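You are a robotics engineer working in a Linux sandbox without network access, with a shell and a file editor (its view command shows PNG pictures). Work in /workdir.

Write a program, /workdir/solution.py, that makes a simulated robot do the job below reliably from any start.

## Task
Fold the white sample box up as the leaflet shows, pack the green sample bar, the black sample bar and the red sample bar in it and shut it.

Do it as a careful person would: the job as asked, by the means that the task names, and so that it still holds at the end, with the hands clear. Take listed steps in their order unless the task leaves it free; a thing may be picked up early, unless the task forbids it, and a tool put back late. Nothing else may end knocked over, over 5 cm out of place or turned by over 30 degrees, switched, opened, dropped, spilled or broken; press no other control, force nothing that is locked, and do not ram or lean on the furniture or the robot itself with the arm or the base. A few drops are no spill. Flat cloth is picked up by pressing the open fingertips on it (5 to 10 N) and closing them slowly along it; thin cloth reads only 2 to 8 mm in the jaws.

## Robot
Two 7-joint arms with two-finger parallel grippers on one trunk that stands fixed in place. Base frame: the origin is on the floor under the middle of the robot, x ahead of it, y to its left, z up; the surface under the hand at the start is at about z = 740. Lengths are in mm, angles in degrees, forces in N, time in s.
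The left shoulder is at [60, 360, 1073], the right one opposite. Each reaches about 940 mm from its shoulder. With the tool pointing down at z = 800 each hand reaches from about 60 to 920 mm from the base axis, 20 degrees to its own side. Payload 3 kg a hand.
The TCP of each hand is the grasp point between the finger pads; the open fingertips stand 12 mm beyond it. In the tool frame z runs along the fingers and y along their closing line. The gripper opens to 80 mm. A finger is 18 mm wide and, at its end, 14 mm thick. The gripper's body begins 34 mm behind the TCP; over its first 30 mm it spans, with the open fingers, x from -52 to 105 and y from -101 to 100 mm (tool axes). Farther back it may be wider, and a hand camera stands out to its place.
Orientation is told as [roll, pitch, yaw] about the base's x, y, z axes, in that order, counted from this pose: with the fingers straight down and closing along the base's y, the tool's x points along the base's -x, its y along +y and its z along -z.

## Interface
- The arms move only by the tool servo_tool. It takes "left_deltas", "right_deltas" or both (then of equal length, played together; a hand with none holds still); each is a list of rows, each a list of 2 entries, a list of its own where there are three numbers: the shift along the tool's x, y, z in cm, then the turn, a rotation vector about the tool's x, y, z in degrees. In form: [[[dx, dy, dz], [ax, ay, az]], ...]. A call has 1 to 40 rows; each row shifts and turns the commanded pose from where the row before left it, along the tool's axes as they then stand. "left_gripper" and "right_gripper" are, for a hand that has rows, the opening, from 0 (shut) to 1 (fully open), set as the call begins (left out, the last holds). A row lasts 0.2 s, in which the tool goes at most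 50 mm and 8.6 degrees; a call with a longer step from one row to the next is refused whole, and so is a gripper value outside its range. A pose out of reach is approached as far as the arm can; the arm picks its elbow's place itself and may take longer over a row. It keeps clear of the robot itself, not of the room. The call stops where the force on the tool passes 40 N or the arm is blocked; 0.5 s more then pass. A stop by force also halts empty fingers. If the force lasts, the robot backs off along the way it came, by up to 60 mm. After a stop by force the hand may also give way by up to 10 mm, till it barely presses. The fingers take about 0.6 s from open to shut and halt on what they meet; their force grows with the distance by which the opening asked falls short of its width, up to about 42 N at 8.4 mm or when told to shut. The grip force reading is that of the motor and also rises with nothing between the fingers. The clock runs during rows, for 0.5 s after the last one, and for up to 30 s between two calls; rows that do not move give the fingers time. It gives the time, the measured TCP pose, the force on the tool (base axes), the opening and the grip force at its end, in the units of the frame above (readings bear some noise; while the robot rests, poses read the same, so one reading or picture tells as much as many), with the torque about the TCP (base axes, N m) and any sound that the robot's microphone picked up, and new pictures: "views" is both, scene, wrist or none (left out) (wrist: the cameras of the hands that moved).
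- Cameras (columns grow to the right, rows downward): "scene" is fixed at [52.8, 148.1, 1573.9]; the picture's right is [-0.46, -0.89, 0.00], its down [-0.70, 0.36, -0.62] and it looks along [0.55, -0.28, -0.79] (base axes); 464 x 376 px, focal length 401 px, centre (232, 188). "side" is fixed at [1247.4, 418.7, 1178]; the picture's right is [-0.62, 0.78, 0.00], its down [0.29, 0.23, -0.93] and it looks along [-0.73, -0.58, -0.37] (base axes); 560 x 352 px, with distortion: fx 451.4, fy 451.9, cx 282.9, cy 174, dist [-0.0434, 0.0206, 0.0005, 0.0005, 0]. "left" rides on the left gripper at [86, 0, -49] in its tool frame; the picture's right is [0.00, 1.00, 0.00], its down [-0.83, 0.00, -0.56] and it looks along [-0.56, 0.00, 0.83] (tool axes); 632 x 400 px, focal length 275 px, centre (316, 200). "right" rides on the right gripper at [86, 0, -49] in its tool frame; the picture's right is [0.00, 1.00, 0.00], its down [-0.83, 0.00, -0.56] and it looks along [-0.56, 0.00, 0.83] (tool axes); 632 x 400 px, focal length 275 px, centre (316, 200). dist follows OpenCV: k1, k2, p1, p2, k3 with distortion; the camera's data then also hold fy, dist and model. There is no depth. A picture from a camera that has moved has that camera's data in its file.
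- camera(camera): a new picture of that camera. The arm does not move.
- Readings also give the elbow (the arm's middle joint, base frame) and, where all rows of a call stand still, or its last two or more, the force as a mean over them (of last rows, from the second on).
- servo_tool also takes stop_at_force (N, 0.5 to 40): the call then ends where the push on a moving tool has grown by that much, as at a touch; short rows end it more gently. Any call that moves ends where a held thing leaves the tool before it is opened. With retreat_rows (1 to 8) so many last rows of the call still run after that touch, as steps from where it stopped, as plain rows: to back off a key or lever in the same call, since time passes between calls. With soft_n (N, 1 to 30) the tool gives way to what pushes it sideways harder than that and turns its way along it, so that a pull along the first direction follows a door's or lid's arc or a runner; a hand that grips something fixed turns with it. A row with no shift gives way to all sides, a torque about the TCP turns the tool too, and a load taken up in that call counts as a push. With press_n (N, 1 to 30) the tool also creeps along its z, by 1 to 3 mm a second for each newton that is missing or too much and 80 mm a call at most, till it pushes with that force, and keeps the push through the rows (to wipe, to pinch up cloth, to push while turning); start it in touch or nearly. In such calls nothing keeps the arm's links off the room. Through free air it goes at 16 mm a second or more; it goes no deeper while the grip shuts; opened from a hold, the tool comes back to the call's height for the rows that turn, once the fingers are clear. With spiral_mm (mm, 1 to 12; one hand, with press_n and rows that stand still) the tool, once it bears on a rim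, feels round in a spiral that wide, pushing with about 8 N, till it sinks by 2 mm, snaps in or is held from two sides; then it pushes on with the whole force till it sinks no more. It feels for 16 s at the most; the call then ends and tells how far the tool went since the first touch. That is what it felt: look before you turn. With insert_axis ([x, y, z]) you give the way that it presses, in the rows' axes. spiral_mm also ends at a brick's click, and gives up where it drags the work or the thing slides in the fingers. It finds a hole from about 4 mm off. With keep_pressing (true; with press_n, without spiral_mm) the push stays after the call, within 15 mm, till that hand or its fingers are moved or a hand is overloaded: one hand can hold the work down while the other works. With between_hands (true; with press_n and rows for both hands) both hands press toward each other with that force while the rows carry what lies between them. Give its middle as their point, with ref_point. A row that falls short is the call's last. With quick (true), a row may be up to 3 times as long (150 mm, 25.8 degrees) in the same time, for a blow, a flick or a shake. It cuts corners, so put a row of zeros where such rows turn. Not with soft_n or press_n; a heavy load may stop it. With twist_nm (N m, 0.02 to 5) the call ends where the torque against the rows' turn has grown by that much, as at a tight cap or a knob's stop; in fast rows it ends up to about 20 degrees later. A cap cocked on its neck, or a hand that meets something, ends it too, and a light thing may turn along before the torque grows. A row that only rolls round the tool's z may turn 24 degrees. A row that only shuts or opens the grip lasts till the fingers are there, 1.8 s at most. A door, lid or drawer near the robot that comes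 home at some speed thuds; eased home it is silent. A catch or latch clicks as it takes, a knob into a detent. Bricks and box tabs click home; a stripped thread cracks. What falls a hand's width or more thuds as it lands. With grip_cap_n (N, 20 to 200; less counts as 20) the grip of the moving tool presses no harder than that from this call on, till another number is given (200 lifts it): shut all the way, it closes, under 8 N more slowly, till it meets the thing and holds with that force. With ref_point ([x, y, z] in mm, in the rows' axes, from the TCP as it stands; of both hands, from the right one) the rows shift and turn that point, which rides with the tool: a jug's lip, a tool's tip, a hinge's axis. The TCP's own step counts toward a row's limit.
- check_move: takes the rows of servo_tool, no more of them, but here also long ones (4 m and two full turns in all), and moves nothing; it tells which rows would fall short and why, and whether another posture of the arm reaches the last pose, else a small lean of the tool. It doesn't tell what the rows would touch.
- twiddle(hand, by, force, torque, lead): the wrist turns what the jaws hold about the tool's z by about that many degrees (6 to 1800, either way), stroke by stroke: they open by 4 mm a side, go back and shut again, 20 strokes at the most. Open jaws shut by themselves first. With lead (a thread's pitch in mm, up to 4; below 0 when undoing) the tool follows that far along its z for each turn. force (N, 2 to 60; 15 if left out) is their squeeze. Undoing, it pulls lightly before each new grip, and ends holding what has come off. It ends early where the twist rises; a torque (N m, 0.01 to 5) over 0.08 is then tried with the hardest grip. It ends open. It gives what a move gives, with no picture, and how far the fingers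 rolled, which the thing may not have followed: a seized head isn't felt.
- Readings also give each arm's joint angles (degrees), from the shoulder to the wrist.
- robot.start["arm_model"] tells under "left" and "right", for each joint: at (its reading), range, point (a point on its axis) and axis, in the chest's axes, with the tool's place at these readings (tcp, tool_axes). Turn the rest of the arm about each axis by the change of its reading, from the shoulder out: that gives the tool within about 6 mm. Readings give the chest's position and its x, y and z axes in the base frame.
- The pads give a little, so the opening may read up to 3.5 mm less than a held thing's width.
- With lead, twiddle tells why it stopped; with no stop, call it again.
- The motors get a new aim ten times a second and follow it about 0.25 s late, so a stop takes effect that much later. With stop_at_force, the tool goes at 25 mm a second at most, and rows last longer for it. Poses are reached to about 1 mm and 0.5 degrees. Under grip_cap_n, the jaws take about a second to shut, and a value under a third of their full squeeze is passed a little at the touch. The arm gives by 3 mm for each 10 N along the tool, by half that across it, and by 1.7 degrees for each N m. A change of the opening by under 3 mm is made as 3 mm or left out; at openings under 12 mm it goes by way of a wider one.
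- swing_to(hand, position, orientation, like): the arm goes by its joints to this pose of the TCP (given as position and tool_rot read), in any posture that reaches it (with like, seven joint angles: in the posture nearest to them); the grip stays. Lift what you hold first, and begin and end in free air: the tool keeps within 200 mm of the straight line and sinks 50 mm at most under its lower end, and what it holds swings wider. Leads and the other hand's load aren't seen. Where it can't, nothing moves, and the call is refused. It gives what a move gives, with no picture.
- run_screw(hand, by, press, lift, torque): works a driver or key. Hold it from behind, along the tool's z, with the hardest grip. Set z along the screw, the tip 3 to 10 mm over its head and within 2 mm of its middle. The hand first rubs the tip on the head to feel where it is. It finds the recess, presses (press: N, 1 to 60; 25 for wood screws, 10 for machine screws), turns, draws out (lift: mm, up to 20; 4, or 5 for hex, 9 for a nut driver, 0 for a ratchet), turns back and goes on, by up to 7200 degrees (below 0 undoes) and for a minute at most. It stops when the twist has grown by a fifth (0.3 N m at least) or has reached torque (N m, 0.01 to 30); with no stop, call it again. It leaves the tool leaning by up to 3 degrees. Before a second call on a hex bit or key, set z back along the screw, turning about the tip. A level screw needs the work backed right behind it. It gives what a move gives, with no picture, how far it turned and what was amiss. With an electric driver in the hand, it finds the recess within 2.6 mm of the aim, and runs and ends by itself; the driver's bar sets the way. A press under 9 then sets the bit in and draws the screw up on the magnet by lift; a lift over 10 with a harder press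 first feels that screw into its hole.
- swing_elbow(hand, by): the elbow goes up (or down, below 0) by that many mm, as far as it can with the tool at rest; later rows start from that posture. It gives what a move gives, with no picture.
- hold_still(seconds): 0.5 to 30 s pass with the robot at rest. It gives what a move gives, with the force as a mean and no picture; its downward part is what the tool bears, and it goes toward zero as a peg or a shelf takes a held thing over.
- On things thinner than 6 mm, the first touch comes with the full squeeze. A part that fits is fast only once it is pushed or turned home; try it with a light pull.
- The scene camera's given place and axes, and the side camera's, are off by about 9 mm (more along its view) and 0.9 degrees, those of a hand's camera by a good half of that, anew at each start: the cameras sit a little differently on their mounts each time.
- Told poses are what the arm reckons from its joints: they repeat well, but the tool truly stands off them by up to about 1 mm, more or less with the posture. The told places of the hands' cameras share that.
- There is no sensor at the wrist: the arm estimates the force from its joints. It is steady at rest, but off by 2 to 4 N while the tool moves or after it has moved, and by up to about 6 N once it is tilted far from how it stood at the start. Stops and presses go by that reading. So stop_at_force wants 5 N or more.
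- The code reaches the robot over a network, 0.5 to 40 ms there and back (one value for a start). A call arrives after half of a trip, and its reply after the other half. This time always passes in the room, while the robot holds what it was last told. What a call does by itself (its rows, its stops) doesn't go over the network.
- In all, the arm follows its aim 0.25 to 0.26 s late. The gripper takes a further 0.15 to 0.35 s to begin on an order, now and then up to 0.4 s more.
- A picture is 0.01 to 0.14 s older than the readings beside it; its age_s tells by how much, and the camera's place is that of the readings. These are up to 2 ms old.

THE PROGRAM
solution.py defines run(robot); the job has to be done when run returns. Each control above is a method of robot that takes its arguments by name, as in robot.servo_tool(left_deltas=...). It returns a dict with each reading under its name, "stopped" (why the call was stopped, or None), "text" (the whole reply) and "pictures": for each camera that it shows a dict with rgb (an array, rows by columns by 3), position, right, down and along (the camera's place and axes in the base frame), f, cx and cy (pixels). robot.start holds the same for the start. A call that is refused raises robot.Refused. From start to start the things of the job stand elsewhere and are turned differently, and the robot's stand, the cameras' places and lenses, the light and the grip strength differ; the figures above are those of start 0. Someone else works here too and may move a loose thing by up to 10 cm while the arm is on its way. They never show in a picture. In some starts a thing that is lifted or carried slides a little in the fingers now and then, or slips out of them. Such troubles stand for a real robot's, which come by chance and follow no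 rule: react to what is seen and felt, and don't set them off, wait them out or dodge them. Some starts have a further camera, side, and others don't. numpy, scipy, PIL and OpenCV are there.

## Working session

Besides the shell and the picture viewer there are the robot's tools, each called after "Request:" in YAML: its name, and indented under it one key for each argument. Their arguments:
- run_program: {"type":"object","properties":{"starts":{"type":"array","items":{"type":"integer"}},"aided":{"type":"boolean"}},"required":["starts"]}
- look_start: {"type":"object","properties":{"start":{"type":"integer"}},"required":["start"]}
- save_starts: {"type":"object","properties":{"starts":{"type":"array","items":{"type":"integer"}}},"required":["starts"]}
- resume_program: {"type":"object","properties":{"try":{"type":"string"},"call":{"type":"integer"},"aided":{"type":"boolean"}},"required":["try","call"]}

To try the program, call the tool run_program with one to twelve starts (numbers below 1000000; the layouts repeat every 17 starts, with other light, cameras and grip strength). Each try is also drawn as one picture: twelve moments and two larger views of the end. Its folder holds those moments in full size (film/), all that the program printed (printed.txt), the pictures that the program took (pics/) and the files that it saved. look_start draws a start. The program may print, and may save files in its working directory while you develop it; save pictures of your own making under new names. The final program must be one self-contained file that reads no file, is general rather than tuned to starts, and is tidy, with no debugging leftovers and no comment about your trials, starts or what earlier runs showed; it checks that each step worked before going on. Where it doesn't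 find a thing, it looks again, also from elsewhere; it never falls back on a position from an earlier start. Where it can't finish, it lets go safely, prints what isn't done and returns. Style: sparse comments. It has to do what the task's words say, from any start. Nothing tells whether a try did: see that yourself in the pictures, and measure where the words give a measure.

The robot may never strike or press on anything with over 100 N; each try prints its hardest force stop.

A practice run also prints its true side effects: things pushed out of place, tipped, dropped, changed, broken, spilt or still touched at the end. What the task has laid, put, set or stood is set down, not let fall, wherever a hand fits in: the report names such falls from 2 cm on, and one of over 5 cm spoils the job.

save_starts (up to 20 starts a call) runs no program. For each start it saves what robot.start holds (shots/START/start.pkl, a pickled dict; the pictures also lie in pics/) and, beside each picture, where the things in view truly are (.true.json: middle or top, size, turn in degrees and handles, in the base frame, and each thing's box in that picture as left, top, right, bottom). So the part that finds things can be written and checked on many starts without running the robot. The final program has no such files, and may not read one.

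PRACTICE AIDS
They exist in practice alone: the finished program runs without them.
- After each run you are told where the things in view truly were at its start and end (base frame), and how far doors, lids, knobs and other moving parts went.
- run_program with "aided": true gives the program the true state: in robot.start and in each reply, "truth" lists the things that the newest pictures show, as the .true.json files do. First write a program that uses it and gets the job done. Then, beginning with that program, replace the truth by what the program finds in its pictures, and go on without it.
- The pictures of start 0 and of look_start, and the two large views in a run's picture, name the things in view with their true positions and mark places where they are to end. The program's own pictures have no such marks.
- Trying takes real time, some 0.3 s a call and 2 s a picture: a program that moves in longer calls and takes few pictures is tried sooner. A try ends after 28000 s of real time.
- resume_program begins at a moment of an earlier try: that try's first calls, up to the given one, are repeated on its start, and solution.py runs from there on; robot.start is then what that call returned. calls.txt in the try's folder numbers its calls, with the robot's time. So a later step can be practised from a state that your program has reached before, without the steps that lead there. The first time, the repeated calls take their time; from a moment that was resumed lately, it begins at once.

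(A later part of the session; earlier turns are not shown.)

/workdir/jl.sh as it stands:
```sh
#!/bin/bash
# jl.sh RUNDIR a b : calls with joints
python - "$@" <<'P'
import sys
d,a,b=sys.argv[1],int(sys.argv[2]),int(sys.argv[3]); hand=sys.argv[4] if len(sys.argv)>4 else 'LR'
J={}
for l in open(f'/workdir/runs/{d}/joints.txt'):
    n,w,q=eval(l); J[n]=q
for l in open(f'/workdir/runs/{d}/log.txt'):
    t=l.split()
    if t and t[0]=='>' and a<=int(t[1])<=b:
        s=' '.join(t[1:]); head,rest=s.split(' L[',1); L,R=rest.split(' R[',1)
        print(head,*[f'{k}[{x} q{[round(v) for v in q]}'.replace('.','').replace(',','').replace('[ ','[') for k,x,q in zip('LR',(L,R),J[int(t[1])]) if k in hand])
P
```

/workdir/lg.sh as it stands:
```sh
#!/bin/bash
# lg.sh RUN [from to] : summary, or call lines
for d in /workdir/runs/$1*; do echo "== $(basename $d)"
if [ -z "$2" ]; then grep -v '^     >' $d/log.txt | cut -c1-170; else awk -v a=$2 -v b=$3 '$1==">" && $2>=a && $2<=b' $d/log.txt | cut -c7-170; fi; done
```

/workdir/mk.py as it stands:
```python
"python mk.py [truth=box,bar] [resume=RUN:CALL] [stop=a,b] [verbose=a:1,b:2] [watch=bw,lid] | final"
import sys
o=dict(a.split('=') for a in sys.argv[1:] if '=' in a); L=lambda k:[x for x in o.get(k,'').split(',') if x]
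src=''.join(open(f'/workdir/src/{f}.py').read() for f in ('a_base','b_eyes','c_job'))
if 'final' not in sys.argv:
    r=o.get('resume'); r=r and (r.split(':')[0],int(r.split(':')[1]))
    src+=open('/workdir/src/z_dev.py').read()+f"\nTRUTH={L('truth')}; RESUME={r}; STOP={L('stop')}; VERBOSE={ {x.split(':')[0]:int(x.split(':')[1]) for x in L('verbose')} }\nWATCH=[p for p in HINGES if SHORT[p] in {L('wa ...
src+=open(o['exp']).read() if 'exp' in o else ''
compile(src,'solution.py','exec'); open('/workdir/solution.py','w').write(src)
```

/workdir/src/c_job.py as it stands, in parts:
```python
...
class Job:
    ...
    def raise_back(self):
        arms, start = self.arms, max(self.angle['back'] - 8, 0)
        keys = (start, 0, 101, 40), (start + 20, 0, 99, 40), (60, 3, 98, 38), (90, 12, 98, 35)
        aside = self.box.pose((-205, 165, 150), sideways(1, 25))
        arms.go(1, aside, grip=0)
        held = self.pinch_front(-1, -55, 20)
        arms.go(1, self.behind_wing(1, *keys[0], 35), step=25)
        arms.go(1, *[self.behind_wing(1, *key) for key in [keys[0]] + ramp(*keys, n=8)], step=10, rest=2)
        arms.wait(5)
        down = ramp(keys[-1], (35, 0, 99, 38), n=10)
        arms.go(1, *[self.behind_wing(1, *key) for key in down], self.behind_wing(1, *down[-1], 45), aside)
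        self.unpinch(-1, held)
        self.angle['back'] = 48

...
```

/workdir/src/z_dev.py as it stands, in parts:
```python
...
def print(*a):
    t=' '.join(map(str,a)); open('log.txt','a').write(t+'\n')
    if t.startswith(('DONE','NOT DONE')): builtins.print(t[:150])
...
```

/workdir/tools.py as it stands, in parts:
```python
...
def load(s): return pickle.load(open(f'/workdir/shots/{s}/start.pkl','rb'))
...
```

```bash
cd /workdir && ./jl.sh 073_start28 284 302 | grep raise_back | cut -c1-170; python mk.py resume=071_start32:286
```

```text
287 raise_back L[-205 166 149] F[2 2 0] g0 q[43 -20 -24 171 42 23 -106] R[-56 -132 279] F[0 -0 0] g0 q[40 2 -8 122 0 56 -59]
291 raise_back L[-226 143 3] F[1 2 1] g0 q[57 23 -35 158 110 51 -170] R[73 -56 17] F[-1 0 0] g9 q[29 48 1 95 33 32 -91]
292 raise_back L[-86 106 147] F[-1 5 -1] g0 q[55 5 -37 145 68 39 -127] R[73 -56 19] F[-0 -1 3] g10 q[28 48 2 95 33 32 -91]
293 raise_back L[-62 106 146] F[-1 4 -2] g0 q[54 9 -37 141 68 41 -127] R[73 -56 19] F[-0 -1 3] g9 q[28 48 2 95 33 32 -90]
294 raise_back L[-62 106 146] F[-1 4 -2] g0 q[54 9 -37 141 68 41 -127] R[73 -56 19] F[-1 -1 3] g9 q[28 48 2 95 33 32 -90]
295 raise_back L[-204 166 148] F[-1 3 -0] g0 q[41 -20 -22 170 42 24 -106] R[73 -55 18] F[-0 -0 0] g9 q[29 48 1 95 33 32 -90]
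```

Request:
resume_program:
  try: "071_start32"
  call: 286
  aided: true

```text
start 32: the program ran to its end; ended at 963 s after 148 calls; force stops 1, the hardest at 40 N; side effects: none; picture: runs/074_start32/film.png
truly, at the start (base frame, mm): white sample box middle [530.0, -104.0, 741.0], turned 55.0 degrees; green sample bar middle [810.0, 40.0, 749.0], turned 118.0 degrees; white sample box inside top [529.0, -103.0, 743.0], turned 55.0 degrees; black sample bar middle [827.0, -74.0, 749.0], turned 168.0 degrees; red sample bar middle [797.0, -228.0, 749.0], turned -15.0 degrees; sample box leaflet middle [639.0, -397.0, 873.0], turned 180.0 degrees; white sample box left front ear middle [544.0, -258.0, 741.0], turned to -0.0 degrees (shut 90.0, open 0.0); white sample box left side middle [462.0, -201.0, 741.0], turned to 0.0 degrees (shut 90.0, open 0.0); white sample box wall top middle [631.0, -175.0, 741.0], turned to -0.0 degrees (shut 90.0, open 0.0); white sample box inner wall middle [651.0, -189.0, 741.0], turned to 0.0 degrees (shut 90.0, open 0.0); white sample box front wall middle [611.0, -161.0, 741.0], turned to -0.0 degrees (shut 90.0, open 0.0); white sample box left back ear middle [383.0, -144.0, 741.0], turned to 0.0 degrees (shut 90.0, open 0.0); white sample box right back ear middle [519.0, 49.0, 741.0], turned to 0.0 degrees (shut 90.0, open 0.0); white sample box right lid wing middle [434.0, 96.0, 741.0], turned to 0.0 degrees (shut 90.0, open 0.0); white sample box back wall middle [450.0, -47.0, 741.0], turned to -0.0 degrees (shut 90.0, open 0.0); white sample box right front ear middle [680.0, -65.0, 741.0], turned to -0.0 degrees (shut 90.0, open 0.0)
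truly, at the end (base frame, mm): white sample box middle [548.0, 7.0, 741.0], turned 90.0 degrees; green sample bar middle [547.0, 67.0, 752.0], turned 90.0 degrees; white sample box inside top [547.0, 7.0, 743.0], turned 90.0 degrees; black sample bar middle [544.0, -54.0, 752.0], turned -90.0 degrees; red sample bar middle [543.0, 8.0, 752.0], turned 90.0 degrees; white sample box wall top middle [622.0, 7.0, 785.0], turned to 89.3 degrees (shut 90.0, open 0.0); white sample box left lid wing middle [545.0, -86.0, 765.0], turned to 87.4 degrees (shut 90.0, open 0.0); white sample box left side middle [548.0, -90.0, 763.0], turned to 89.4 degrees (shut 90.0, open 0.0); white sample box right lid wing middle [546.0, 100.0, 765.0], turned to 87.4 degrees (shut 90.0, open 0.0); white sample box left front ear middle [621.0, -63.0, 763.0], turned to 89.5 degrees (shut 90.0, open 0.0); white sample box right side middle [549.0, 104.0, 763.0], turned to 89.5 degrees (shut 90.0, open 0.0); white sample box right front ear middle [622.0, 76.0, 763.0], turned to 89.5 degrees (shut 90.0, open 0.0); white sample box lid middle [544.0, 7.0, 781.0], turned to 92.2 degrees (shut 90.0, open 0.0); white sample box inner wall middle [618.0, 7.0, 763.0], turned to 89.7 degrees (shut 90.0, open 0.0); white sample box front wall middle [625.0, 7.0, 763.0], turned to 89.3 degrees (shut 90.0, open 0.0); white sample box left back ear middle [475.0, -65.0, 763.0], turned to 89.8 degrees (shut 90.0, open 0.0)
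truly, parts that move: white sample box left front ear turns from 90 (shut) to 0 (open) degrees: -0 at the start, -0.1 to 138.8 on the way, 89.5 at the end; white sample box left side turns from 90 (shut) to 0 (open) degrees: 0 at the start, 0 to 134.1 on the way, 89.4 at the end; white sample box wall top turns from 90 (shut) to 0 (open) degrees: -0 at the start, -0.1 to 97.4 on the way, 89.3 at the end; white sample box inner wall turns from 90 (shut) to 0 (open) degrees: 0 at the start, 0 to 108.8 on the way, 89.7 at the end; white sample box front wall turns from 90 (shut) to 0 (open) degrees: -0 at the start, -1.4 to 91.2 on the way, 89.3 at the end; white sample box left back ear turns from 90 (shut) to 0 (open) degrees: 0 at the start, -0.1 to 153.4 on the way, 89.8 at the end; white sample box right back ear turns from 90 (shut) to 0 (open) degrees: 0 at the start, -0.3 to 157.3 on the way, 92.1 at the end; white sample box right lid wing turns from 90 (shut) to 0 (open) degrees: 0 at the start, -0.4 to 97.2 on the way, 87.4 at the end
DONE 963
```

```bash
cd /workdir && ./lg.sh 074 | grep -v "held thing left" | cut -c1-170; ./jl.sh 074_start32 290 302 L | grep raise_back | cut -c1-120; python - <<'E'
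import pickle
s=pickle.load(open('/workdir/shots/0/start.pkl','rb'))
print([j['range'] for j in s['arm_model']['left']['joints']] if 'joints' in s['arm_model']['left'] else s['arm_model']['left'])
E
```

```text
== 074_start32
289 668s survey 0 (583,-2,-2) fw=90 wt=80 iw=99 lf=99 s+=89 fe+=90 be+=93 w+=49 s-=89 fe-=90 be-=90 w-=47  
303 704s the back wall 1 (584,-2,-2) bw=39  
310 716s the back wall 1 (584,-2,-2)   
319 732s the green bar 0 (544,6,0)   
   ! 325 stopped in row 8 (left hand): the force on the tool passed its limit a
      left [806.  42. 772.] [  18.   65.    7.   66.  -11.   32. -174.] [-2.  0.  1.] [-1.  2.  0.]
      right [ 514. -243. 1083.] [ 10. -14.   4. 132.   1.  62. -76.] [-1.  2.  0.] [-1. -1. -0.]
329 752s the green bar 1 (544,6,0)   
343 780s the green bar 2 (544,6,0)   
353 800s the black bar 1 (544,6,0)   
368 830s the black bar 2 (544,6,0)   
376 846s the red bar 1 (545,6,0)   
386 868s the red bar 2 (545,6,0)   
400 896s the red bar 3 (545,6,0)   
417 928s the lid 1 (548,7,-0) bw=88 lid=76 w+=87 w-=87  
434 963s the lid 2 (548,7,-0) wt=89 iw=90 lid=92 lf=104 ERR w+-8 
DONE 963
290 raise_back L[-205 166 149] F[0 0 1] g0 q[34 -12 -7 163 52 27 -112]
294 raise_back L[-227 144 3] F[1 0 3] g0 q[38 22 -12 152 106 42 -168]
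295 raise_back L[-87 106 147] F[-1 2 1] g0 q[36 9 -13 139 66 38 -124]
296 raise_back L[-63 106 147] F[-2 2 0] g0 q[35 12 -13 135 64 39 -123]
297 raise_back L[-63 106 147] F[-2 2 0] g0 q[35 12 -13 135 64 39 -123]
298 raise_back L[-204 166 149] F[-0 0 1] g0 q[37 -11 -10 163 50 27 -110]
{'at': [16.95, 9.96, 3.12, 108.1, -0.6, 61.96, 20.43], 'range': [[-164.0, 164.0], [-99.0, 99.0], [-164.0, 164.0], [6.0, 174.0], [-164.0, 164.0], [-33.0, 179.0], [-209.0, 119.0]], 'point': [[60.0, 360.0, 0.0], [60.0, 360.0, 0.0], [112.3, 344.1, 311.2], [188.6, 316.1, 297.0], [543.1, 185.8, 189.2], [543.1, 185.8, 189.2], [625.6, 155.3, 82.2]], 'axis': [[0.0, 0.0, -1.0], [0.2915, 0.9566, 0.0], [-0.1655, 0.0504, -0.9849], [0.3424, 0.9395, -0.0094], [-0.8277, 0.3064, 0.4702], [0.347, 0.9379, -0.0002], [0.0002, 0.0002, 1.0]], 'slides': [False, False, False, False, False, False, False], 'tcp': [625.6, 155.2, -17.8], 'tool_axes': [[-1.0, -0.0021, 0.0002], [-0.0021, 1.0, -0.0002], [-0.0002, -0.0002, -1.0]]}
```

```bash
cd /workdir && sed -i 's/aside = self.box.pose((-205, 165, 150), sideways(1, 25))/aside = self.box.pose((-185, 165, 140), sideways(1, 25))/' src/c_job.py && cp -r src src_bak75 && python mk.py && tail -2 solution.py
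```

```text
TRUTH=[]; RESUME=None; STOP=[]; VERBOSE={}
WATCH=[p for p in HINGES if SHORT[p] in []]
```

Request:
run_program:
  starts: [45,47,58,67,53,57,59,63,52,60]
  aided: true

```text
start 45: the program ran to its end; ended at 983 s after 447 calls; force stops 0; side effects: none; picture: runs/075_start45/film.png
truly, at the start (base frame, mm): white sample box middle [624.0, -11.0, 741.0], turned 80.0 degrees; green sample bar middle [858.0, 65.0, 749.0], turned 93.0 degrees; white sample box inside top [622.0, -11.0, 743.0], turned 80.0 degrees; black sample bar middle [825.0, -67.0, 749.0], turned -180.0 degrees; red sample bar middle [863.0, -209.0, 749.0], turned -128.0 degrees; sample box leaflet middle [573.0, -371.0, 873.0], turned -170.0 degrees; white sample box right lid wing middle [452.0, 129.0, 741.0], turned to 0.0 degrees (shut 90.0, open 0.0); white sample box right back ear middle [548.0, 122.0, 741.0], turned to 0.0 degrees (shut 90.0, open 0.0); white sample box left back ear middle [507.0, -110.0, 741.0], turned to 0.0 degrees (shut 90.0, open 0.0); white sample box right side middle [645.0, 105.0, 741.0], turned to 0.0 degrees (shut 90.0, open 0.0); white sample box lid middle [436.0, 22.0, 741.0], turned to 0.0 degrees (shut 90.0, open 0.0); white sample box back wall middle [527.0, 6.0, 741.0], turned to -0.0 degrees (shut 90.0, open 0.0); white sample box left lid wing middle [414.0, -84.0, 741.0], turned to 0.0 degrees (shut 90.0, open 0.0); white sample box left side middle [603.0, -127.0, 741.0], turned to 0.0 degrees (shut 90.0, open 0.0); white sample box lid flap middle [348.0, 38.0, 741.0], turned to 0.0 degrees (shut 90.0, open 0.0); white sample box right front ear middle [743.0, 88.0, 741.0], turned to -0.0 degrees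 (shut 90.0, open 0.0)
truly, at the end (base frame, mm): white sample box middle [551.0, 55.0, 741.0], turned 91.0 degrees; green sample bar middle [546.0, 121.0, 752.0], turned 91.0 degrees; white sample box inside top [550.0, 55.0, 743.0], turned 91.0 degrees; black sample bar middle [549.0, -4.0, 752.0], turned 91.0 degrees; red sample bar middle [545.0, 56.0, 752.0], turned -88.0 degrees; white sample box left lid wing middle [550.0, -38.0, 765.0], turned to 87.4 degrees (shut 90.0, open 0.0); white sample box wall top middle [625.0, 56.0, 785.0], turned to 89.7 degrees (shut 90.0, open 0.0); white sample box right lid wing middle [547.0, 147.0, 765.0], turned to 87.4 degrees (shut 90.0, open 0.0); white sample box left side middle [553.0, -42.0, 763.0], turned to 89.5 degrees (shut 90.0, open 0.0); white sample box right side middle [550.0, 151.0, 763.0], turned to 89.7 degrees (shut 90.0, open 0.0); white sample box right front ear middle [624.0, 125.0, 763.0], turned to 89.5 degrees (shut 90.0, open 0.0); white sample box left front ear middle [626.0, -14.0, 763.0], turned to 89.5 degrees (shut 90.0, open 0.0); white sample box lid middle [547.0, 55.0, 781.0], turned to 92.2 degrees (shut 90.0, open 0.0); white sample box left back ear middle [480.0, -19.0, 763.0], turned to 92.4 degrees (shut 90.0, open 0.0); white sample box inner wall middle [621.0, 56.0, 763.0], turned to 89.4 degrees (shut 90.0, open 0.0); white sample box front wall middle [628.0, 56.0, 763.0], turned to 89.3 degrees (shut 90.0, open 0.0)
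truly, parts that move: white sample box right lid wing turns from 90 (shut) to 0 (open) degrees: 0 at the start, -0.5 to 93.8 on the way, 87.4 at the end; white sample box right back ear turns from 90 (shut) to 0 (open) degrees: 0 at the start, 0 to 163.8 on the way, 95.6 at the end; white sample box left back ear turns from 90 (shut) to 0 (open) degrees: 0 at the start, -0.3 to 156 on the way, 92.4 at the end; white sample box right side turns from 90 (shut) to 0 (open) degrees: 0 at the start, -0.2 to 131.6 on the way, 89.7 at the end; white sample box lid turns from 90 (shut) to 0 (open) degrees: 0 at the start, -0.6 to 92.2 on the way, 92.2 at the end; white sample box back wall turns from 90 (shut) to 0 (open) degrees: -0 at the start, -0.8 to 90.7 on the way, 90.5 at the end; white sample box left lid wing turns from 90 (shut) to 0 (open) degrees: 0 at the start, 0 to 90.7 on the way, 87.4 at the end; white sample box left side turns from 90 (shut) to 0 (open) degrees: 0 at the start, 0 to 134.3 on the way, 89.5 at the end
DONE 983

start 47: the program ran to its end; ended at 951 s after 436 calls; force stops 0; side effects: none; picture: runs/075_start47/film.png
truly, at the start (base frame, mm): white sample box middle [619.0, -136.0, 741.0], turned 63.0 degrees; green sample bar middle [881.0, 57.0, 749.0], turned 37.0 degrees; white sample box inside top [617.0, -135.0, 743.0], turned 63.0 degrees; black sample bar middle [887.0, -55.0, 749.0], turned 161.0 degrees; red sample bar middle [831.0, -214.0, 749.0], turned 140.0 degrees; sample box leaflet middle [573.0, -401.0, 873.0], turned 180.0 degrees; white sample box left side middle [566.0, -241.0, 741.0], turned to -0.0 degrees (shut 90.0, open 0.0); white sample box right lid wing middle [494.0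, 48.0, 742.0], turned to 0.0 degrees (shut 90.0, open 0.0); white sample box left back ear middle [479.0, -197.0, 741.0], turned to 0.0 degrees (shut 90.0, open 0.0); white sample box right back ear middle [585.0, 13.0, 741.0], turned to 0.0 degrees (shut 90.0, open 0.0); white sample box left front ear middle [655.0, -286.0, 741.0], turned to -0.0 degrees (shut 90.0, open 0.0); white sample box lid middle [448.0, -50.0, 742.0], turned to 0.0 degrees (shut 90.0, open 0.0); white sample box lid flap middle [369.0, -10.0, 742.0], turned to 0.0 degrees (shut 90.0, open 0.0); white sample box left lid wing middle [397.0, -145.0, 741.0], turned to 0.0 degrees (shut 90.0, open 0.0); white sample box back wall middle [531.0, -92.0, 741.0], turned to 0.0 degrees (shut 90.0, open 0.0); white sample box right side middle [672.0, -30.0, 741.0], turned to 0.0 degrees (shut 90.0, open 0.0)
truly, at the end (base frame, mm): white sample box middle [549.0, 57.0, 741.0], turned 90.0 degrees; green sample bar middle [547.0, 118.0, 752.0], turned -90.0 degrees; white sample box inside top [547.0, 57.0, 743.0], turned 90.0 degrees; black sample bar middle [543.0, -3.0, 752.0], turned -90.0 degrees; red sample bar middle [549.0, 59.0, 752.0], turned -90.0 degrees; white sample box right lid wing middle [546.0, 150.0, 765.0], turned to 87.4 degrees (shut 90.0, open 0.0); white sample box wall top middle [622.0, 57.0, 785.0], turned to 88.1 degrees (shut 90.0, open 0.0); white sample box right side middle [549.0, 154.0, 763.0], turned to 89.5 degrees (shut 90.0, open 0.0); white sample box left lid wing middle [546.0, -35.0, 765.0], turned to 87.4 degrees (shut 90.0, open 0.0); white sample box right front ear middle [622.0, 127.0, 763.0], turned to 89.5 degrees (shut 90.0, open 0.0); white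 sample box left side middle [549.0, -39.0, 763.0], turned to 89.5 degrees (shut 90.0, open 0.0); white sample box left front ear middle [622.0, -12.0, 763.0], turned to 89.5 degrees (shut 90.0, open 0.0); white sample box lid middle [544.0, 57.0, 781.0], turned to 92.2 degrees (shut 90.0, open 0.0); white sample box inner wall middle [618.0, 57.0, 764.0], turned to 90.9 degrees (shut 90.0, open 0.0); white sample box front wall middle [626.0, 57.0, 763.0], turned to 89.3 degrees (shut 90.0, open 0.0); white sample box right back ear middle [476.0, 130.0, 763.0], turned to 92.4 degrees (shut 90.0, open 0.0)
truly, parts that move: white sample box left side turns from 90 (shut) to 0 (open) degrees: -0 at the start, -0 to 131.7 on the way, 89.5 at the end; white sample box right lid wing turns from 90 (shut) to 0 (open) degrees: 0 at the start, -0.7 to 90.4 on the way, 87.4 at the end; white sample box left back ear turns from 90 (shut) to 0 (open) degrees: 0 at the start, 0 to 158.5 on the way, 92.3 at the end; white sample box right back ear turns from 90 (shut) to 0 (open) degrees: 0 at the start, 0 to 158.4 on the way, 92.4 at the end; white sample box left front ear turns from 90 (shut) to 0 (open) degrees: -0 at the start, -0 to 139.2 on the way, 89.5 at the end; white sample box lid turns from 90 (shut) to 0 (open) degrees: 0 at the start, -0.2 to 92.2 on the way, 92.2 at the end; white sample box lid flap turns from 90 (shut) to 0 (open) degrees: 0 at the start, 0 to 170.4 on the way, 100.3 at the end; white sample box left lid wing turns from 90 (shut) to 0 (open) degrees: 0 at the start, 0 to 94.4 on the way, 87.4 at the end
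DONE 951

start 58: the program ran to its end; ended at 1005 s after 477 calls; force stops 0; side effects: none; picture: runs/075_start58/film.png
truly, at the start (base frame, mm): white sample box middle [616.0, -84.0, 742.0], turned 77.0 degrees; green sample bar middle [857.0, 57.0, 749.0], turned 177.0 degrees; white sample box inside top [615.0, -84.0, 743.0], turned 77.0 degrees; black sample bar middle [883.0, -52.0, 749.0], turned 169.0 degrees; red sample bar middle [895.0, -209.0, 749.0], turned -14.0 degrees; sample box leaflet middle [622.0, -346.0, 873.0], turned -173.0 degrees; white sample box left back ear middle [495.0, -178.0, 741.0], turned to 0.0 degrees (shut 90.0, open 0.0); white sample box left lid wing middle [403.0, -147.0, 742.0], turned to 0.0 degrees (shut 90.0, open 0.0); white sample box left side middle [590.0, -200.0, 742.0], turned to 0.0 degrees (shut 90.0, open 0.0); white sample box right side middle [642.0, 31.0, 742.0], turned to 0.0 degrees (shut 90.0, open 0.0); white sample box right back ear middle [547.0, 52.0, 741.0], turned to 0.0 degrees (shut 90.0, open 0.0); white sample box right front ear middle [740.0, 9.0, 742.0], turned to -0.0 degrees (shut 90.0, open 0.0); white sample box back wall middle [520.0, -63.0, 741.0], turned to 0.0 degrees (shut 90.0, open 0.0); white sample box right lid wing middle [451.0, 64.0, 742.0], turned to 0.0 degrees (shut 90.0, open 0.0); white sample box lid middle [430.0, -42.0, 742.0], turned to 0.0 degrees (shut 90.0, open 0.0); white sample box left front ear middle [688.0, -221.0, 742.0], turned to -0.0 degrees (shut 90.0, open 0.0)
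truly, at the end (base frame, mm): white sample box middle [545.0, 59.0, 741.0], turned 90.0 degrees; green sample bar middle [539.0, 98.0, 752.0], turned 90.0 degrees; white sample box inside top [543.0, 59.0, 743.0], turned 90.0 degrees; black sample bar middle [914.0, 32.0, 749.0], turned 169.0 degrees; red sample bar middle [895.0, -209.0, 749.0], turned -14.0 degrees; white sample box right lid wing middle [385.0, 161.0, 826.0], turned to 45.2 degrees (shut 90.0, open 0.0); white sample box wall top middle [618.0, 59.0, 785.0], turned to 77.9 degrees (shut 90.0, open 0.0); white sample box left lid wing middle [387.0, -46.0, 826.0], turned to 46.1 degrees (shut 90.0, open 0.0); white sample box right side middle [544.0, 156.0, 763.0], turned to 88.6 degrees (shut 90.0, open 0.0); white sample box right front ear middle [618.0, 129.0, 764.0], turned to 89.5 degrees (shut 90.0, open 0.0); white sample box left side middle [545.0, -38.0, 763.0], turned to 88.6 degrees (shut 90.0, open 0.0); white sample box left front ear middle [618.0, -11.0, 764.0], turned to 89.5 degrees (shut 90.0, open 0.0); white sample box lid flap middle [339.0, 58.0, 873.0], turned to 100.4 degrees (shut 90.0, open 0.0); white sample box inner wall middle [614.0, 59.0, 765.0], turned to 100.9 degrees (shut 90.0, open 0.0); white sample box front wall middle [621.0, 59.0, 763.0], turned to 89.5 degrees (shut 90.0, open 0.0); white sample box right back ear middle [472.0, 131.0, 763.0], turned to 91.5 degrees (shut 90.0, open 0.0)
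truly, parts that move: white sample box left back ear turns from 90 (shut) to 0 (open) degrees: 0 at the start, 0 to 158.2 on the way, 92.7 at the end; white sample box left lid wing turns from 90 (shut) to 0 (open) degrees: 0 at the start, 0 to 91 on the way, 46.1 at the end; white sample box left side turns from 90 (shut) to 0 (open) degrees: 0 at the start, 0 to 129.7 on the way, 88.6 at the end; white sample box right side turns from 90 (shut) to 0 (open) degrees: 0 at the start, 0 to 133.2 on the way, 88.6 at the end; white sample box right back ear turns from 90 (shut) to 0 (open) degrees: 0 at the start, 0 to 156.2 on the way, 91.5 at the end; white sample box right front ear turns from 90 (shut) to 0 (open) degrees: -0 at the start, -0 to 138.5 on the way, 89.5 at the end; white sample box back wall turns from 90 (shut) to 0 (open) degrees: 0 at the start, -0.9 to 41.6 on the way, 40.4 at the end; white sample box right lid wing turns from 90 (shut) to 0 (open) degrees: 0 at the start, -1.1 to 89.8 on the way, 45.2 at the end
NOT DONE packing the black bar it did not work after several tries

start 67: the program ran to its end; ended at 923 s after 423 calls; force stops 0; side effects: none; picture: runs/075_start67/film.png
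truly, at the start (base frame, mm): white sample box middle [564.0, -153.0, 741.0], turned 74.0 degrees; green sample bar middle [813.0, 101.0, 749.0], turned -174.0 degrees; white sample box inside top [562.0, -153.0, 743.0], turned 74.0 degrees; black sample bar middle [791.0, -93.0, 749.0], turned -171.0 degrees; red sample bar middle [770.0, -251.0, 749.0], turned -24.0 degrees; sample box leaflet middle [617.0, -417.0, 873.0], turned 179.0 degrees; white sample box left side middle [532.0, -267.0, 741.0], turned to 0.0 degrees (shut 90.0, open 0.0); white sample box left front ear middle [628.0, -294.0, 741.0], turned to -0.0 degrees (shut 90.0, open 0.0); white sample box left back ear middle [438.0, -240.0, 741.0], turned to 0.0 degrees (shut 90.0, open 0.0); white sample box right lid wing middle [406.0, 4.0, 741.0], turned to 0.0 degrees (shut 90.0, open 0.0); white sample box right back ear middle [502.0, -13.0, 741.0], turned to 0.0 degrees (shut 90.0, open 0.0); white sample box front wall middle [658.0, -180.0, 741.0], turned to -0.0 degrees (shut 90.0, open 0.0); white sample box lid middle [380.0, -101.0, 741.0], turned to 0.0 degrees (shut 90.0, open 0.0); white sample box wall top middle [682.0, -187.0, 741.0], turned to -0.0 degrees (shut 90.0, open 0.0); white sample box lid flap middle [294.0, -77.0, 741.0], turned to 0.0 degrees (shut 90.0, open 0.0); white sample box inner wall middle [706.0, -193.0, 741.0], turned to 0.0 degrees (shut 90.0, open 0.0)
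truly, at the end (base frame, mm): white sample box middle [548.0, 60.0, 741.0], turned 90.0 degrees; green sample bar middle [546.0, 121.0, 752.0], turned 90.0 degrees; white sample box inside top [547.0, 60.0, 743.0], turned 90.0 degrees; black sample bar middle [547.0, -3.0, 752.0], turned -90.0 degrees; red sample bar middle [544.0, 61.0, 752.0], turned 90.0 degrees; white sample box right lid wing middle [546.0, 152.0, 765.0], turned to 87.4 degrees (shut 90.0, open 0.0); white sample box wall top middle [622.0, 59.0, 785.0], turned to 88.5 degrees (shut 90.0, open 0.0); white sample box right side middle [549.0, 156.0, 763.0], turned to 89.5 degrees (shut 90.0, open 0.0); white sample box left lid wing middle [545.0, -33.0, 765.0], turned to 87.4 degrees (shut 90.0, open 0.0); white sample box right front ear middle [622.0, 129.0, 763.0], turned to 89.5 degrees (shut 90.0, open 0.0); white sample box left side middle [548.0, -37.0, 763.0], turned to 89.4 degrees (shut 90.0, open 0.0); white sample box left front ear middle [622.0, -10.0, 763.0], turned to 89.5 degrees (shut 90.0, open 0.0); white sample box lid middle [544.0, 60.0, 781.0], turned to 92.2 degrees (shut 90.0, open 0.0); white sample box inner wall middle [618.0, 59.0, 764.0], turned to 90.6 degrees (shut 90.0, open 0.0); white sample box front wall middle [625.0, 59.0, 763.0], turned to 89.3 degrees (shut 90.0, open 0.0); white sample box right back ear middle [476.0, 132.0, 763.0], turned to 91.3 degrees (shut 90.0, open 0.0)
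truly, parts that move: white sample box left side turns from 90 (shut) to 0 (open) degrees: 0 at the start, 0 to 134.3 on the way, 89.4 at the end; white sample box left front ear turns from 90 (shut) to 0 (open) degrees: -0 at the start, -0.4 to 140.5 on the way, 89.5 at the end; white sample box left back ear turns from 90 (shut) to 0 (open) degrees: 0 at the start, -0.4 to 154.9 on the way, 90.7 at the end; white sample box right lid wing turns from 90 (shut) to 0 (open) degrees: 0 at the start, -0.6 to 91.6 on the way, 87.4 at the end; white sample box right back ear turns from 90 (shut) to 0 (open) degrees: 0 at the start, 0 to 156.9 on the way, 91.3 at the end; white sample box front wall turns from 90 (shut) to 0 (open) degrees: -0 at the start, -1.6 to 92.1 on the way, 89.3 at the end; white sample box lid turns from 90 (shut) to 0 (open) degrees: 0 at the start, -0.4 to 92.2 on the way, 92.2 at the end; white sample box wall top turns from 90 (shut) to 0 (open) degrees: -0 at the start, -0.1 to 97.6 on the way, 88.5 at the end
DONE 923

start 53: the program ran to its end; ended at 1083 s after 503 calls; force stops 3, the hardest at 51 N; side effects: none; picture: runs/075_start53/film.png
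truly, at the start (base frame, mm): white sample box middle [540.0, -101.0, 741.0], turned 83.0 degrees; green sample bar middle [797.0, -16.0, 749.0], turned 24.0 degrees; white sample box inside top [539.0, -101.0, 743.0], turned 83.0 degrees; black sample bar middle [808.0, -171.0, 749.0], turned 154.0 degrees; red sample bar middle [790.0, -282.0, 749.0], turned 138.0 degrees; sample box leaflet middle [523.0, -491.0, 873.0], turned 172.0 degrees; white sample box right back ear middle [457.0, 27.0, 741.0], turned to 0.0 degrees (shut 90.0, open 0.0); white sample box left front ear middle [626.0, -230.0, 741.0], turned to -0.0 degrees (shut 90.0, open 0.0); white sample box right side middle [554.0, 16.0, 741.0], turned to 0.0 degrees (shut 90.0, open 0.0); white sample box left side middle [527.0, -218.0, 741.0], turned to 0.0 degrees (shut 90.0, open 0.0); white sample box right lid wing middle [360.0, 29.0, 741.0], turned to 0.0 degrees (shut 90.0, open 0.0); white sample box back wall middle [443.0, -90.0, 741.0], turned to -0.0 degrees (shut 90.0, open 0.0); white sample box right front ear middle [654.0, 4.0, 741.0], turned to -0.0 degrees (shut 90.0, open 0.0); white sample box left back ear middle [430.0, -207.0, 741.0], turned to 0.0 degrees (shut 90.0, open 0.0); white sample box lid middle [350.0, -79.0, 741.0], turned to 0.0 degrees (shut 90.0, open 0.0); white sample box front wall middle [638.0, -113.0, 741.0], turned to -0.0 degrees (shut 90.0, open 0.0)
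truly, at the end (base frame, mm): white sample box middle [549.0, -43.0, 741.0], turned 91.0 degrees; green sample bar middle [546.0, 18.0, 752.0], turned 91.0 degrees; white sample box inside top [548.0, -43.0, 743.0], turned 91.0 degrees; black sample bar middle [546.0, -104.0, 752.0], turned -88.0 degrees; red sample bar middle [547.0, -43.0, 752.0], turned -89.0 degrees; white sample box left lid wing middle [548.0, -136.0, 765.0], turned to 87.4 degrees (shut 90.0, open 0.0); white sample box wall top middle [623.0, -43.0, 785.0], turned to 88.0 degrees (shut 90.0, open 0.0); white sample box left side middle [550.0, -140.0, 763.0], turned to 89.4 degrees (shut 90.0, open 0.0); white sample box right lid wing middle [546.0, 49.0, 765.0], turned to 87.4 degrees (shut 90.0, open 0.0); white sample box right side middle [548.0, 53.0, 763.0], turned to 89.4 degrees (shut 90.0, open 0.0); white sample box right front ear middle [622.0, 27.0, 763.0], turned to 89.5 degrees (shut 90.0, open 0.0); white sample box lid middle [545.0, -44.0, 781.0], turned to 92.2 degrees (shut 90.0, open 0.0); white sample box inner wall middle [619.0, -43.0, 764.0], turned to 91.0 degrees (shut 90.0, open 0.0); white sample box front wall middle [626.0, -43.0, 763.0], turned to 89.3 degrees (shut 90.0, open 0.0); white sample box lid flap middle [612.0, -43.0, 761.0], turned to 100.1 degrees (shut 90.0, open 0.0); white sample box right back ear middle [476.0, 28.0, 763.0], turned to 90.9 degrees (shut 90.0, open 0.0)
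truly, parts that move: white sample box right back ear turns from 90 (shut) to 0 (open) degrees: 0 at the start, 0 to 156.6 on the way, 90.9 at the end; white sample box left front ear turns from 90 (shut) to 0 (open) degrees: -0 at the start, -1.3 to 136.8 on the way, 89.5 at the end; white sample box right side turns from 90 (shut) to 0 (open) degrees: 0 at the start, -0.1 to 127.4 on the way, 89.4 at the end; white sample box left side turns from 90 (shut) to 0 (open) degrees: 0 at the start, 0 to 134.9 on the way, 89.4 at the end; white sample box right lid wing turns from 90 (shut) to 0 (open) degrees: 0 at the start, -1.1 to 92.2 on the way, 87.4 at the end; white sample box back wall turns from 90 (shut) to 0 (open) degrees: -0 at the start, -1.2 to 90.7 on the way, 90.4 at the end; white sample box right front ear turns from 90 (shut) to 0 (open) degrees: -0 at the start, -0 to 138.4 on the way, 89.5 at the end; white sample box left back ear turns from 90 (shut) to 0 (open) degrees: 0 at the start, -1.3 to 156.1 on the way, 90.9 at the end
DONE 1083

start 57: the program ran to its end; ended at 935 s after 419 calls; force stops 0; side effects: none; picture: runs/075_start57/film.png
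truly, at the start (base frame, mm): white sample box middle [590.0, -40.0, 741.0], turned 125.0 degrees; green sample bar middle [863.0, 33.0, 749.0], turned -101.0 degrees; white sample box inside top [589.0, -41.0, 743.0], turned 125.0 degrees; black sample bar middle [887.0, -113.0, 749.0], turned 163.0 degrees; red sample bar middle [850.0, -226.0, 749.0], turned -13.0 degrees; sample box leaflet middle [572.0, -399.0, 873.0], turned -174.0 degrees; white sample box right front ear middle [603.0, 114.0, 741.0], turned to -0.0 degrees (shut 90.0, open 0.0); white sample box right side middle [522.0, 56.0, 741.0], turned to 0.0 degrees (shut 90.0, open 0.0); white sample box left back ear middle [579.0, -193.0, 741.0], turned to 0.0 degrees (shut 90.0, open 0.0); white sample box left lid wing middle [494.0, -241.0, 741.0], turned to 0.0 degrees (shut 90.0, open 0.0); white sample box right back ear middle [442.0, 0.0, 741.0], turned to 0.0 degrees (shut 90.0, open 0.0); white sample box front wall middle [670.0, 17.0, 741.0], turned to -0.0 degrees (shut 90.0, open 0.0); white sample box wall top middle [690.0, 31.0, 741.0], turned to -0.0 degrees (shut 90.0, open 0.0); white sample box left side middle [658.0, -136.0, 741.0], turned to 0.0 degrees (shut 90.0, open 0.0); white sample box inner wall middle [710.0, 46.0, 741.0], turned to 0.0 degrees (shut 90.0, open 0.0); white sample box lid middle [434.0, -151.0, 741.0], turned to 0.0 degrees (shut 90.0, open 0.0)
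truly, at the end (base frame, mm): white sample box middle [550.0, 60.0, 741.0], turned 90.0 degrees; green sample bar middle [548.0, 118.0, 752.0], turned -90.0 degrees; white sample box inside top [548.0, 60.0, 743.0], turned 90.0 degrees; black sample bar middle [547.0, -3.0, 752.0], turned -91.0 degrees; red sample bar middle [546.0, 59.0, 752.0], turned 90.0 degrees; white sample box left lid wing middle [547.0, -33.0, 765.0], turned to 87.4 degrees (shut 90.0, open 0.0); white sample box wall top middle [623.0, 60.0, 785.0], turned to 89.1 degrees (shut 90.0, open 0.0); white sample box right lid wing middle [547.0, 153.0, 765.0], turned to 87.4 degrees (shut 90.0, open 0.0); white sample box left side middle [550.0, -37.0, 763.0], turned to 89.4 degrees (shut 90.0, open 0.0); white sample box right side middle [550.0, 157.0, 763.0], turned to 89.5 degrees (shut 90.0, open 0.0); white sample box left front ear middle [623.0, -10.0, 763.0], turned to 89.5 degrees (shut 90.0, open 0.0); white sample box right front ear middle [623.0, 130.0, 763.0], turned to 89.5 degrees (shut 90.0, open 0.0); white sample box lid middle [545.0, 60.0, 781.0], turned to 92.3 degrees (shut 90.0, open 0.0); white sample box inner wall middle [619.0, 60.0, 764.0], turned to 90.0 degrees (shut 90.0, open 0.0); white sample box front wall middle [627.0, 60.0, 763.0], turned to 89.3 degrees (shut 90.0, open 0.0); white sample box left back ear middle [477.0, -12.0, 763.0], turned to 90.8 degrees (shut 90.0, open 0.0)
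truly, parts that move: white sample box right front ear turns from 90 (shut) to 0 (open) degrees: -0 at the start, -0.7 to 139.7 on the way, 89.5 at the end; white sample box right side turns from 90 (shut) to 0 (open) degrees: 0 at the start, 0 to 134.5 on the way, 89.5 at the end; white sample box left back ear turns from 90 (shut) to 0 (open) degrees: 0 at the start, 0 to 155.9 on the way, 90.8 at the end; white sample box left lid wing turns from 90 (shut) to 0 (open) degrees: 0 at the start, 0 to 89.2 on the way, 87.4 at the end; white sample box right back ear turns from 90 (shut) to 0 (open) degrees: 0 at the start, -0.7 to 156.4 on the way, 91.1 at the end; white sample box front wall turns from 90 (shut) to 0 (open) degrees: -0 at the start, -0.4 to 91.9 on the way, 89.3 at the end; white sample box wall top turns from 90 (shut) to 0 (open) degrees: -0 at the start, -0.1 to 97.4 on the way, 89.1 at the end; white sample box left side turns from 90 (shut) to 0 (open) degrees: 0 at the start, 0 to 132.2 on the way, 89.4 at the end
DONE 935

start 59: the program ran to its end; ended at 965 s after 451 calls; force stops 1, the hardest at 40 N; side effects: none; picture: runs/075_start59/film.png
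truly, at the start (base frame, mm): white sample box middle [569.0, -18.0, 741.0], turned 99.0 degrees; green sample bar middle [831.0, 69.0, 749.0], turned 25.0 degrees; white sample box inside top [567.0, -18.0, 743.0], turned 99.0 degrees; black sample bar middle [819.0, -60.0, 749.0], turned -30.0 degrees; red sample bar middle [818.0, -175.0, 749.0], turned 96.0 degrees; sample box leaflet middle [564.0, -351.0, 873.0], turned -169.0 degrees; white sample box right front ear middle [651.0, 114.0, 741.0], turned to -0.0 degrees (shut 90.0, open 0.0); white sample box right side middle [551.0, 99.0, 741.0], turned to 0.0 degrees (shut 90.0, open 0.0); white sample box left side middle [586.0, -134.0, 741.0], turned to 0.0 degrees (shut 90.0, open 0.0); white sample box left back ear middle [490.0, -149.0, 741.0], turned to 0.0 degrees (shut 90.0, open 0.0); white sample box left front ear middle [686.0, -119.0, 741.0], turned to -0.0 degrees (shut 90.0, open 0.0); white sample box right back ear middle [455.0, 85.0, 741.0], turned to 0.0 degrees (shut 90.0, open 0.0); white sample box front wall middle [666.0, -3.0, 741.0], turned to -0.0 degrees (shut 90.0, open 0.0); white sample box wall top middle [691.0, 1.0, 741.0], turned to -0.0 degrees (shut 90.0, open 0.0); white sample box inner wall middle [715.0, 4.0, 741.0], turned to 0.0 degrees (shut 90.0, open 0.0); white sample box left lid wing middle [393.0, -153.0, 741.0], turned to 0.0 degrees (shut 90.0, open 0.0)
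truly, at the end (base frame, mm): white sample box middle [550.0, 54.0, 741.0], turned 91.0 degrees; green sample bar middle [546.0, 113.0, 752.0], turned -90.0 degrees; white sample box inside top [549.0, 54.0, 743.0], turned 91.0 degrees; black sample bar middle [547.0, -9.0, 752.0], turned 90.0 degrees; red sample bar middle [546.0, 54.0, 752.0], turned 91.0 degrees; white sample box left lid wing middle [549.0, -39.0, 765.0], turned to 87.4 degrees (shut 90.0, open 0.0); white sample box wall top middle [624.0, 55.0, 785.0], turned to 89.4 degrees (shut 90.0, open 0.0); white sample box right lid wing middle [547.0, 147.0, 765.0], turned to 87.4 degrees (shut 90.0, open 0.0); white sample box left side middle [552.0, -43.0, 763.0], turned to 89.4 degrees (shut 90.0, open 0.0); white sample box right side middle [549.0, 151.0, 763.0], turned to 89.4 degrees (shut 90.0, open 0.0); white sample box right front ear middle [623.0, 125.0, 763.0], turned to 89.5 degrees (shut 90.0, open 0.0); white sample box left front ear middle [625.0, -15.0, 763.0], turned to 89.5 degrees (shut 90.0, open 0.0); white sample box lid middle [546.0, 54.0, 782.0], turned to 91.9 degrees (shut 90.0, open 0.0); white sample box inner wall middle [620.0, 55.0, 763.0], turned to 89.7 degrees (shut 90.0, open 0.0); white sample box front wall middle [627.0, 55.0, 763.0], turned to 89.3 degrees (shut 90.0, open 0.0); white sample box lid flap middle [613.0, 55.0, 762.0], turned to 100.1 degrees (shut 90.0, open 0.0)
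truly, parts that move: white sample box right front ear turns from 90 (shut) to 0 (open) degrees: -0 at the start, -0 to 140.1 on the way, 89.5 at the end; white sample box right side turns from 90 (shut) to 0 (open) degrees: 0 at the start, -0.5 to 134.1 on the way, 89.4 at the end; white sample box left side turns from 90 (shut) to 0 (open) degrees: 0 at the start, 0 to 134.9 on the way, 89.4 at the end; white sample box left back ear turns from 90 (shut) to 0 (open) degrees: 0 at the start, -1.3 to 157.4 on the way, 92.4 at the end; white sample box left front ear turns from 90 (shut) to 0 (open) degrees: -0 at the start, -1.3 to 138.3 on the way, 89.5 at the end; white sample box right back ear turns from 90 (shut) to 0 (open) degrees: 0 at the start, 0 to 158.4 on the way, 92.3 at the end; white sample box front wall turns from 90 (shut) to 0 (open) degrees: -0 at the start, -0.9 to 91.4 on the way, 89.3 at the end; white sample box wall top turns from 90 (shut) to 0 (open) degrees: -0 at the start, -0.1 to 97.6 on the way, 89.4 at the end
DONE 965

start 63: the program ran to its end; ended at 1002 s after 456 calls; force stops 0; side effects: none; picture: runs/075_start63/film.png
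truly, at the start (base frame, mm): white sample box middle [559.0, -104.0, 741.0], turned 89.0 degrees; green sample bar middle [775.0, -4.0, 749.0], turned 137.0 degrees; white sample box inside top [557.0, -104.0, 743.0], turned 89.0 degrees; black sample bar middle [821.0, -178.0, 749.0], turned -106.0 degrees; red sample bar middle [827.0, -312.0, 749.0], turned 0.0 degrees; sample box leaflet middle [519.0, -410.0, 873.0], turned 178.0 degrees; white sample box right front ear middle [661.0, 12.0, 741.0], turned to -0.0 degrees (shut 90.0, open 0.0); white sample box left back ear middle [459.0, -220.0, 741.0], turned to 0.0 degrees (shut 90.0, open 0.0); white sample box right side middle [561.0, 14.0, 741.0], turned to 0.0 degrees (shut 90.0, open 0.0); white sample box left side middle [557.0, -222.0, 741.0], turned to 0.0 degrees (shut 90.0, open 0.0); white sample box left lid wing middle [363.0, -209.0, 741.0], turned to 0.0 degrees (shut 90.0, open 0.0); white sample box right back ear middle [463.0, 15.0, 741.0], turned to 0.0 degrees (shut 90.0, open 0.0); white sample box back wall middle [460.0, -102.0, 741.0], turned to -0.0 degrees (shut 90.0, open 0.0); white sample box left front ear middle [657.0, -224.0, 741.0], turned to -0.0 degrees (shut 90.0, open 0.0); white sample box front wall middle [657.0, -106.0, 741.0], turned to -0.0 degrees (shut 90.0, open 0.0); white sample box wall top middle [682.0, -106.0, 741.0], turned to -0.0 degrees (shut 90.0, open 0.0)
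truly, at the end (base frame, mm): white sample box middle [550.0, -45.0, 741.0], turned 91.0 degrees; green sample bar middle [547.0, 18.0, 752.0], turned -89.0 degrees; white sample box inside top [548.0, -45.0, 743.0], turned 91.0 degrees; black sample bar middle [545.0, -105.0, 752.0], turned -89.0 degrees; red sample bar middle [545.0, -44.0, 752.0], turned 92.0 degrees; white sample box left lid wing middle [548.0, -138.0, 765.0], turned to 87.4 degrees (shut 90.0, open 0.0); white sample box wall top middle [623.0, -44.0, 785.0], turned to 89.7 degrees (shut 90.0, open 0.0); white sample box right lid wing middle [546.0, 48.0, 765.0], turned to 87.4 degrees (shut 90.0, open 0.0); white sample box left side middle [551.0, -142.0, 763.0], turned to 89.4 degrees (shut 90.0, open 0.0); white sample box right side middle [548.0, 52.0, 763.0], turned to 89.5 degrees (shut 90.0, open 0.0); white sample box right front ear middle [622.0, 25.0, 763.0], turned to 89.5 degrees (shut 90.0, open 0.0); white sample box left front ear middle [624.0, -114.0, 763.0], turned to 89.5 degrees (shut 90.0, open 0.0); white sample box lid middle [545.0, -45.0, 781.0], turned to 92.2 degrees (shut 90.0, open 0.0); sample box leaflet middle [519.0, -410.0, 873.0], turned 178.0 degrees; white sample box inner wall middle [619.0, -44.0, 763.0], turned to 89.4 degrees (shut 90.0, open 0.0); white sample box front wall middle [626.0, -44.0, 763.0], turned to 89.3 degrees (shut 90.0, open 0.0)
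truly, parts that move: white sample box right front ear turns from 90 (shut) to 0 (open) degrees: -0 at the start, -0 to 140.8 on the way, 89.5 at the end; white sample box left back ear turns from 90 (shut) to 0 (open) degrees: 0 at the start, 0 to 152.9 on the way, 89.8 at the end; white sample box right side turns from 90 (shut) to 0 (open) degrees: 0 at the start, -0.4 to 133.3 on the way, 89.5 at the end; white sample box left side turns from 90 (shut) to 0 (open) degrees: 0 at the start, 0 to 132.5 on the way, 89.4 at the end; white sample box left lid wing turns from 90 (shut) to 0 (open) degrees: 0 at the start, 0 to 89.4 on the way, 87.4 at the end; white sample box right back ear turns from 90 (shut) to 0 (open) degrees: 0 at the start, 0 to 159.6 on the way, 92.9 at the end; white sample box back wall turns from 90 (shut) to 0 (open) degrees: -0 at the start, -0.4 to 90.6 on the way, 90.4 at the end; white sample box left front ear turns from 90 (shut) to 0 (open) degrees: -0 at the start, -0 to 139.8 on the way, 89.5 at the end
DONE 1002

start 52: the program ran to its end; ended at 935 s after 425 calls; force stops 0; side effects: none; picture: runs/075_start52/film.png
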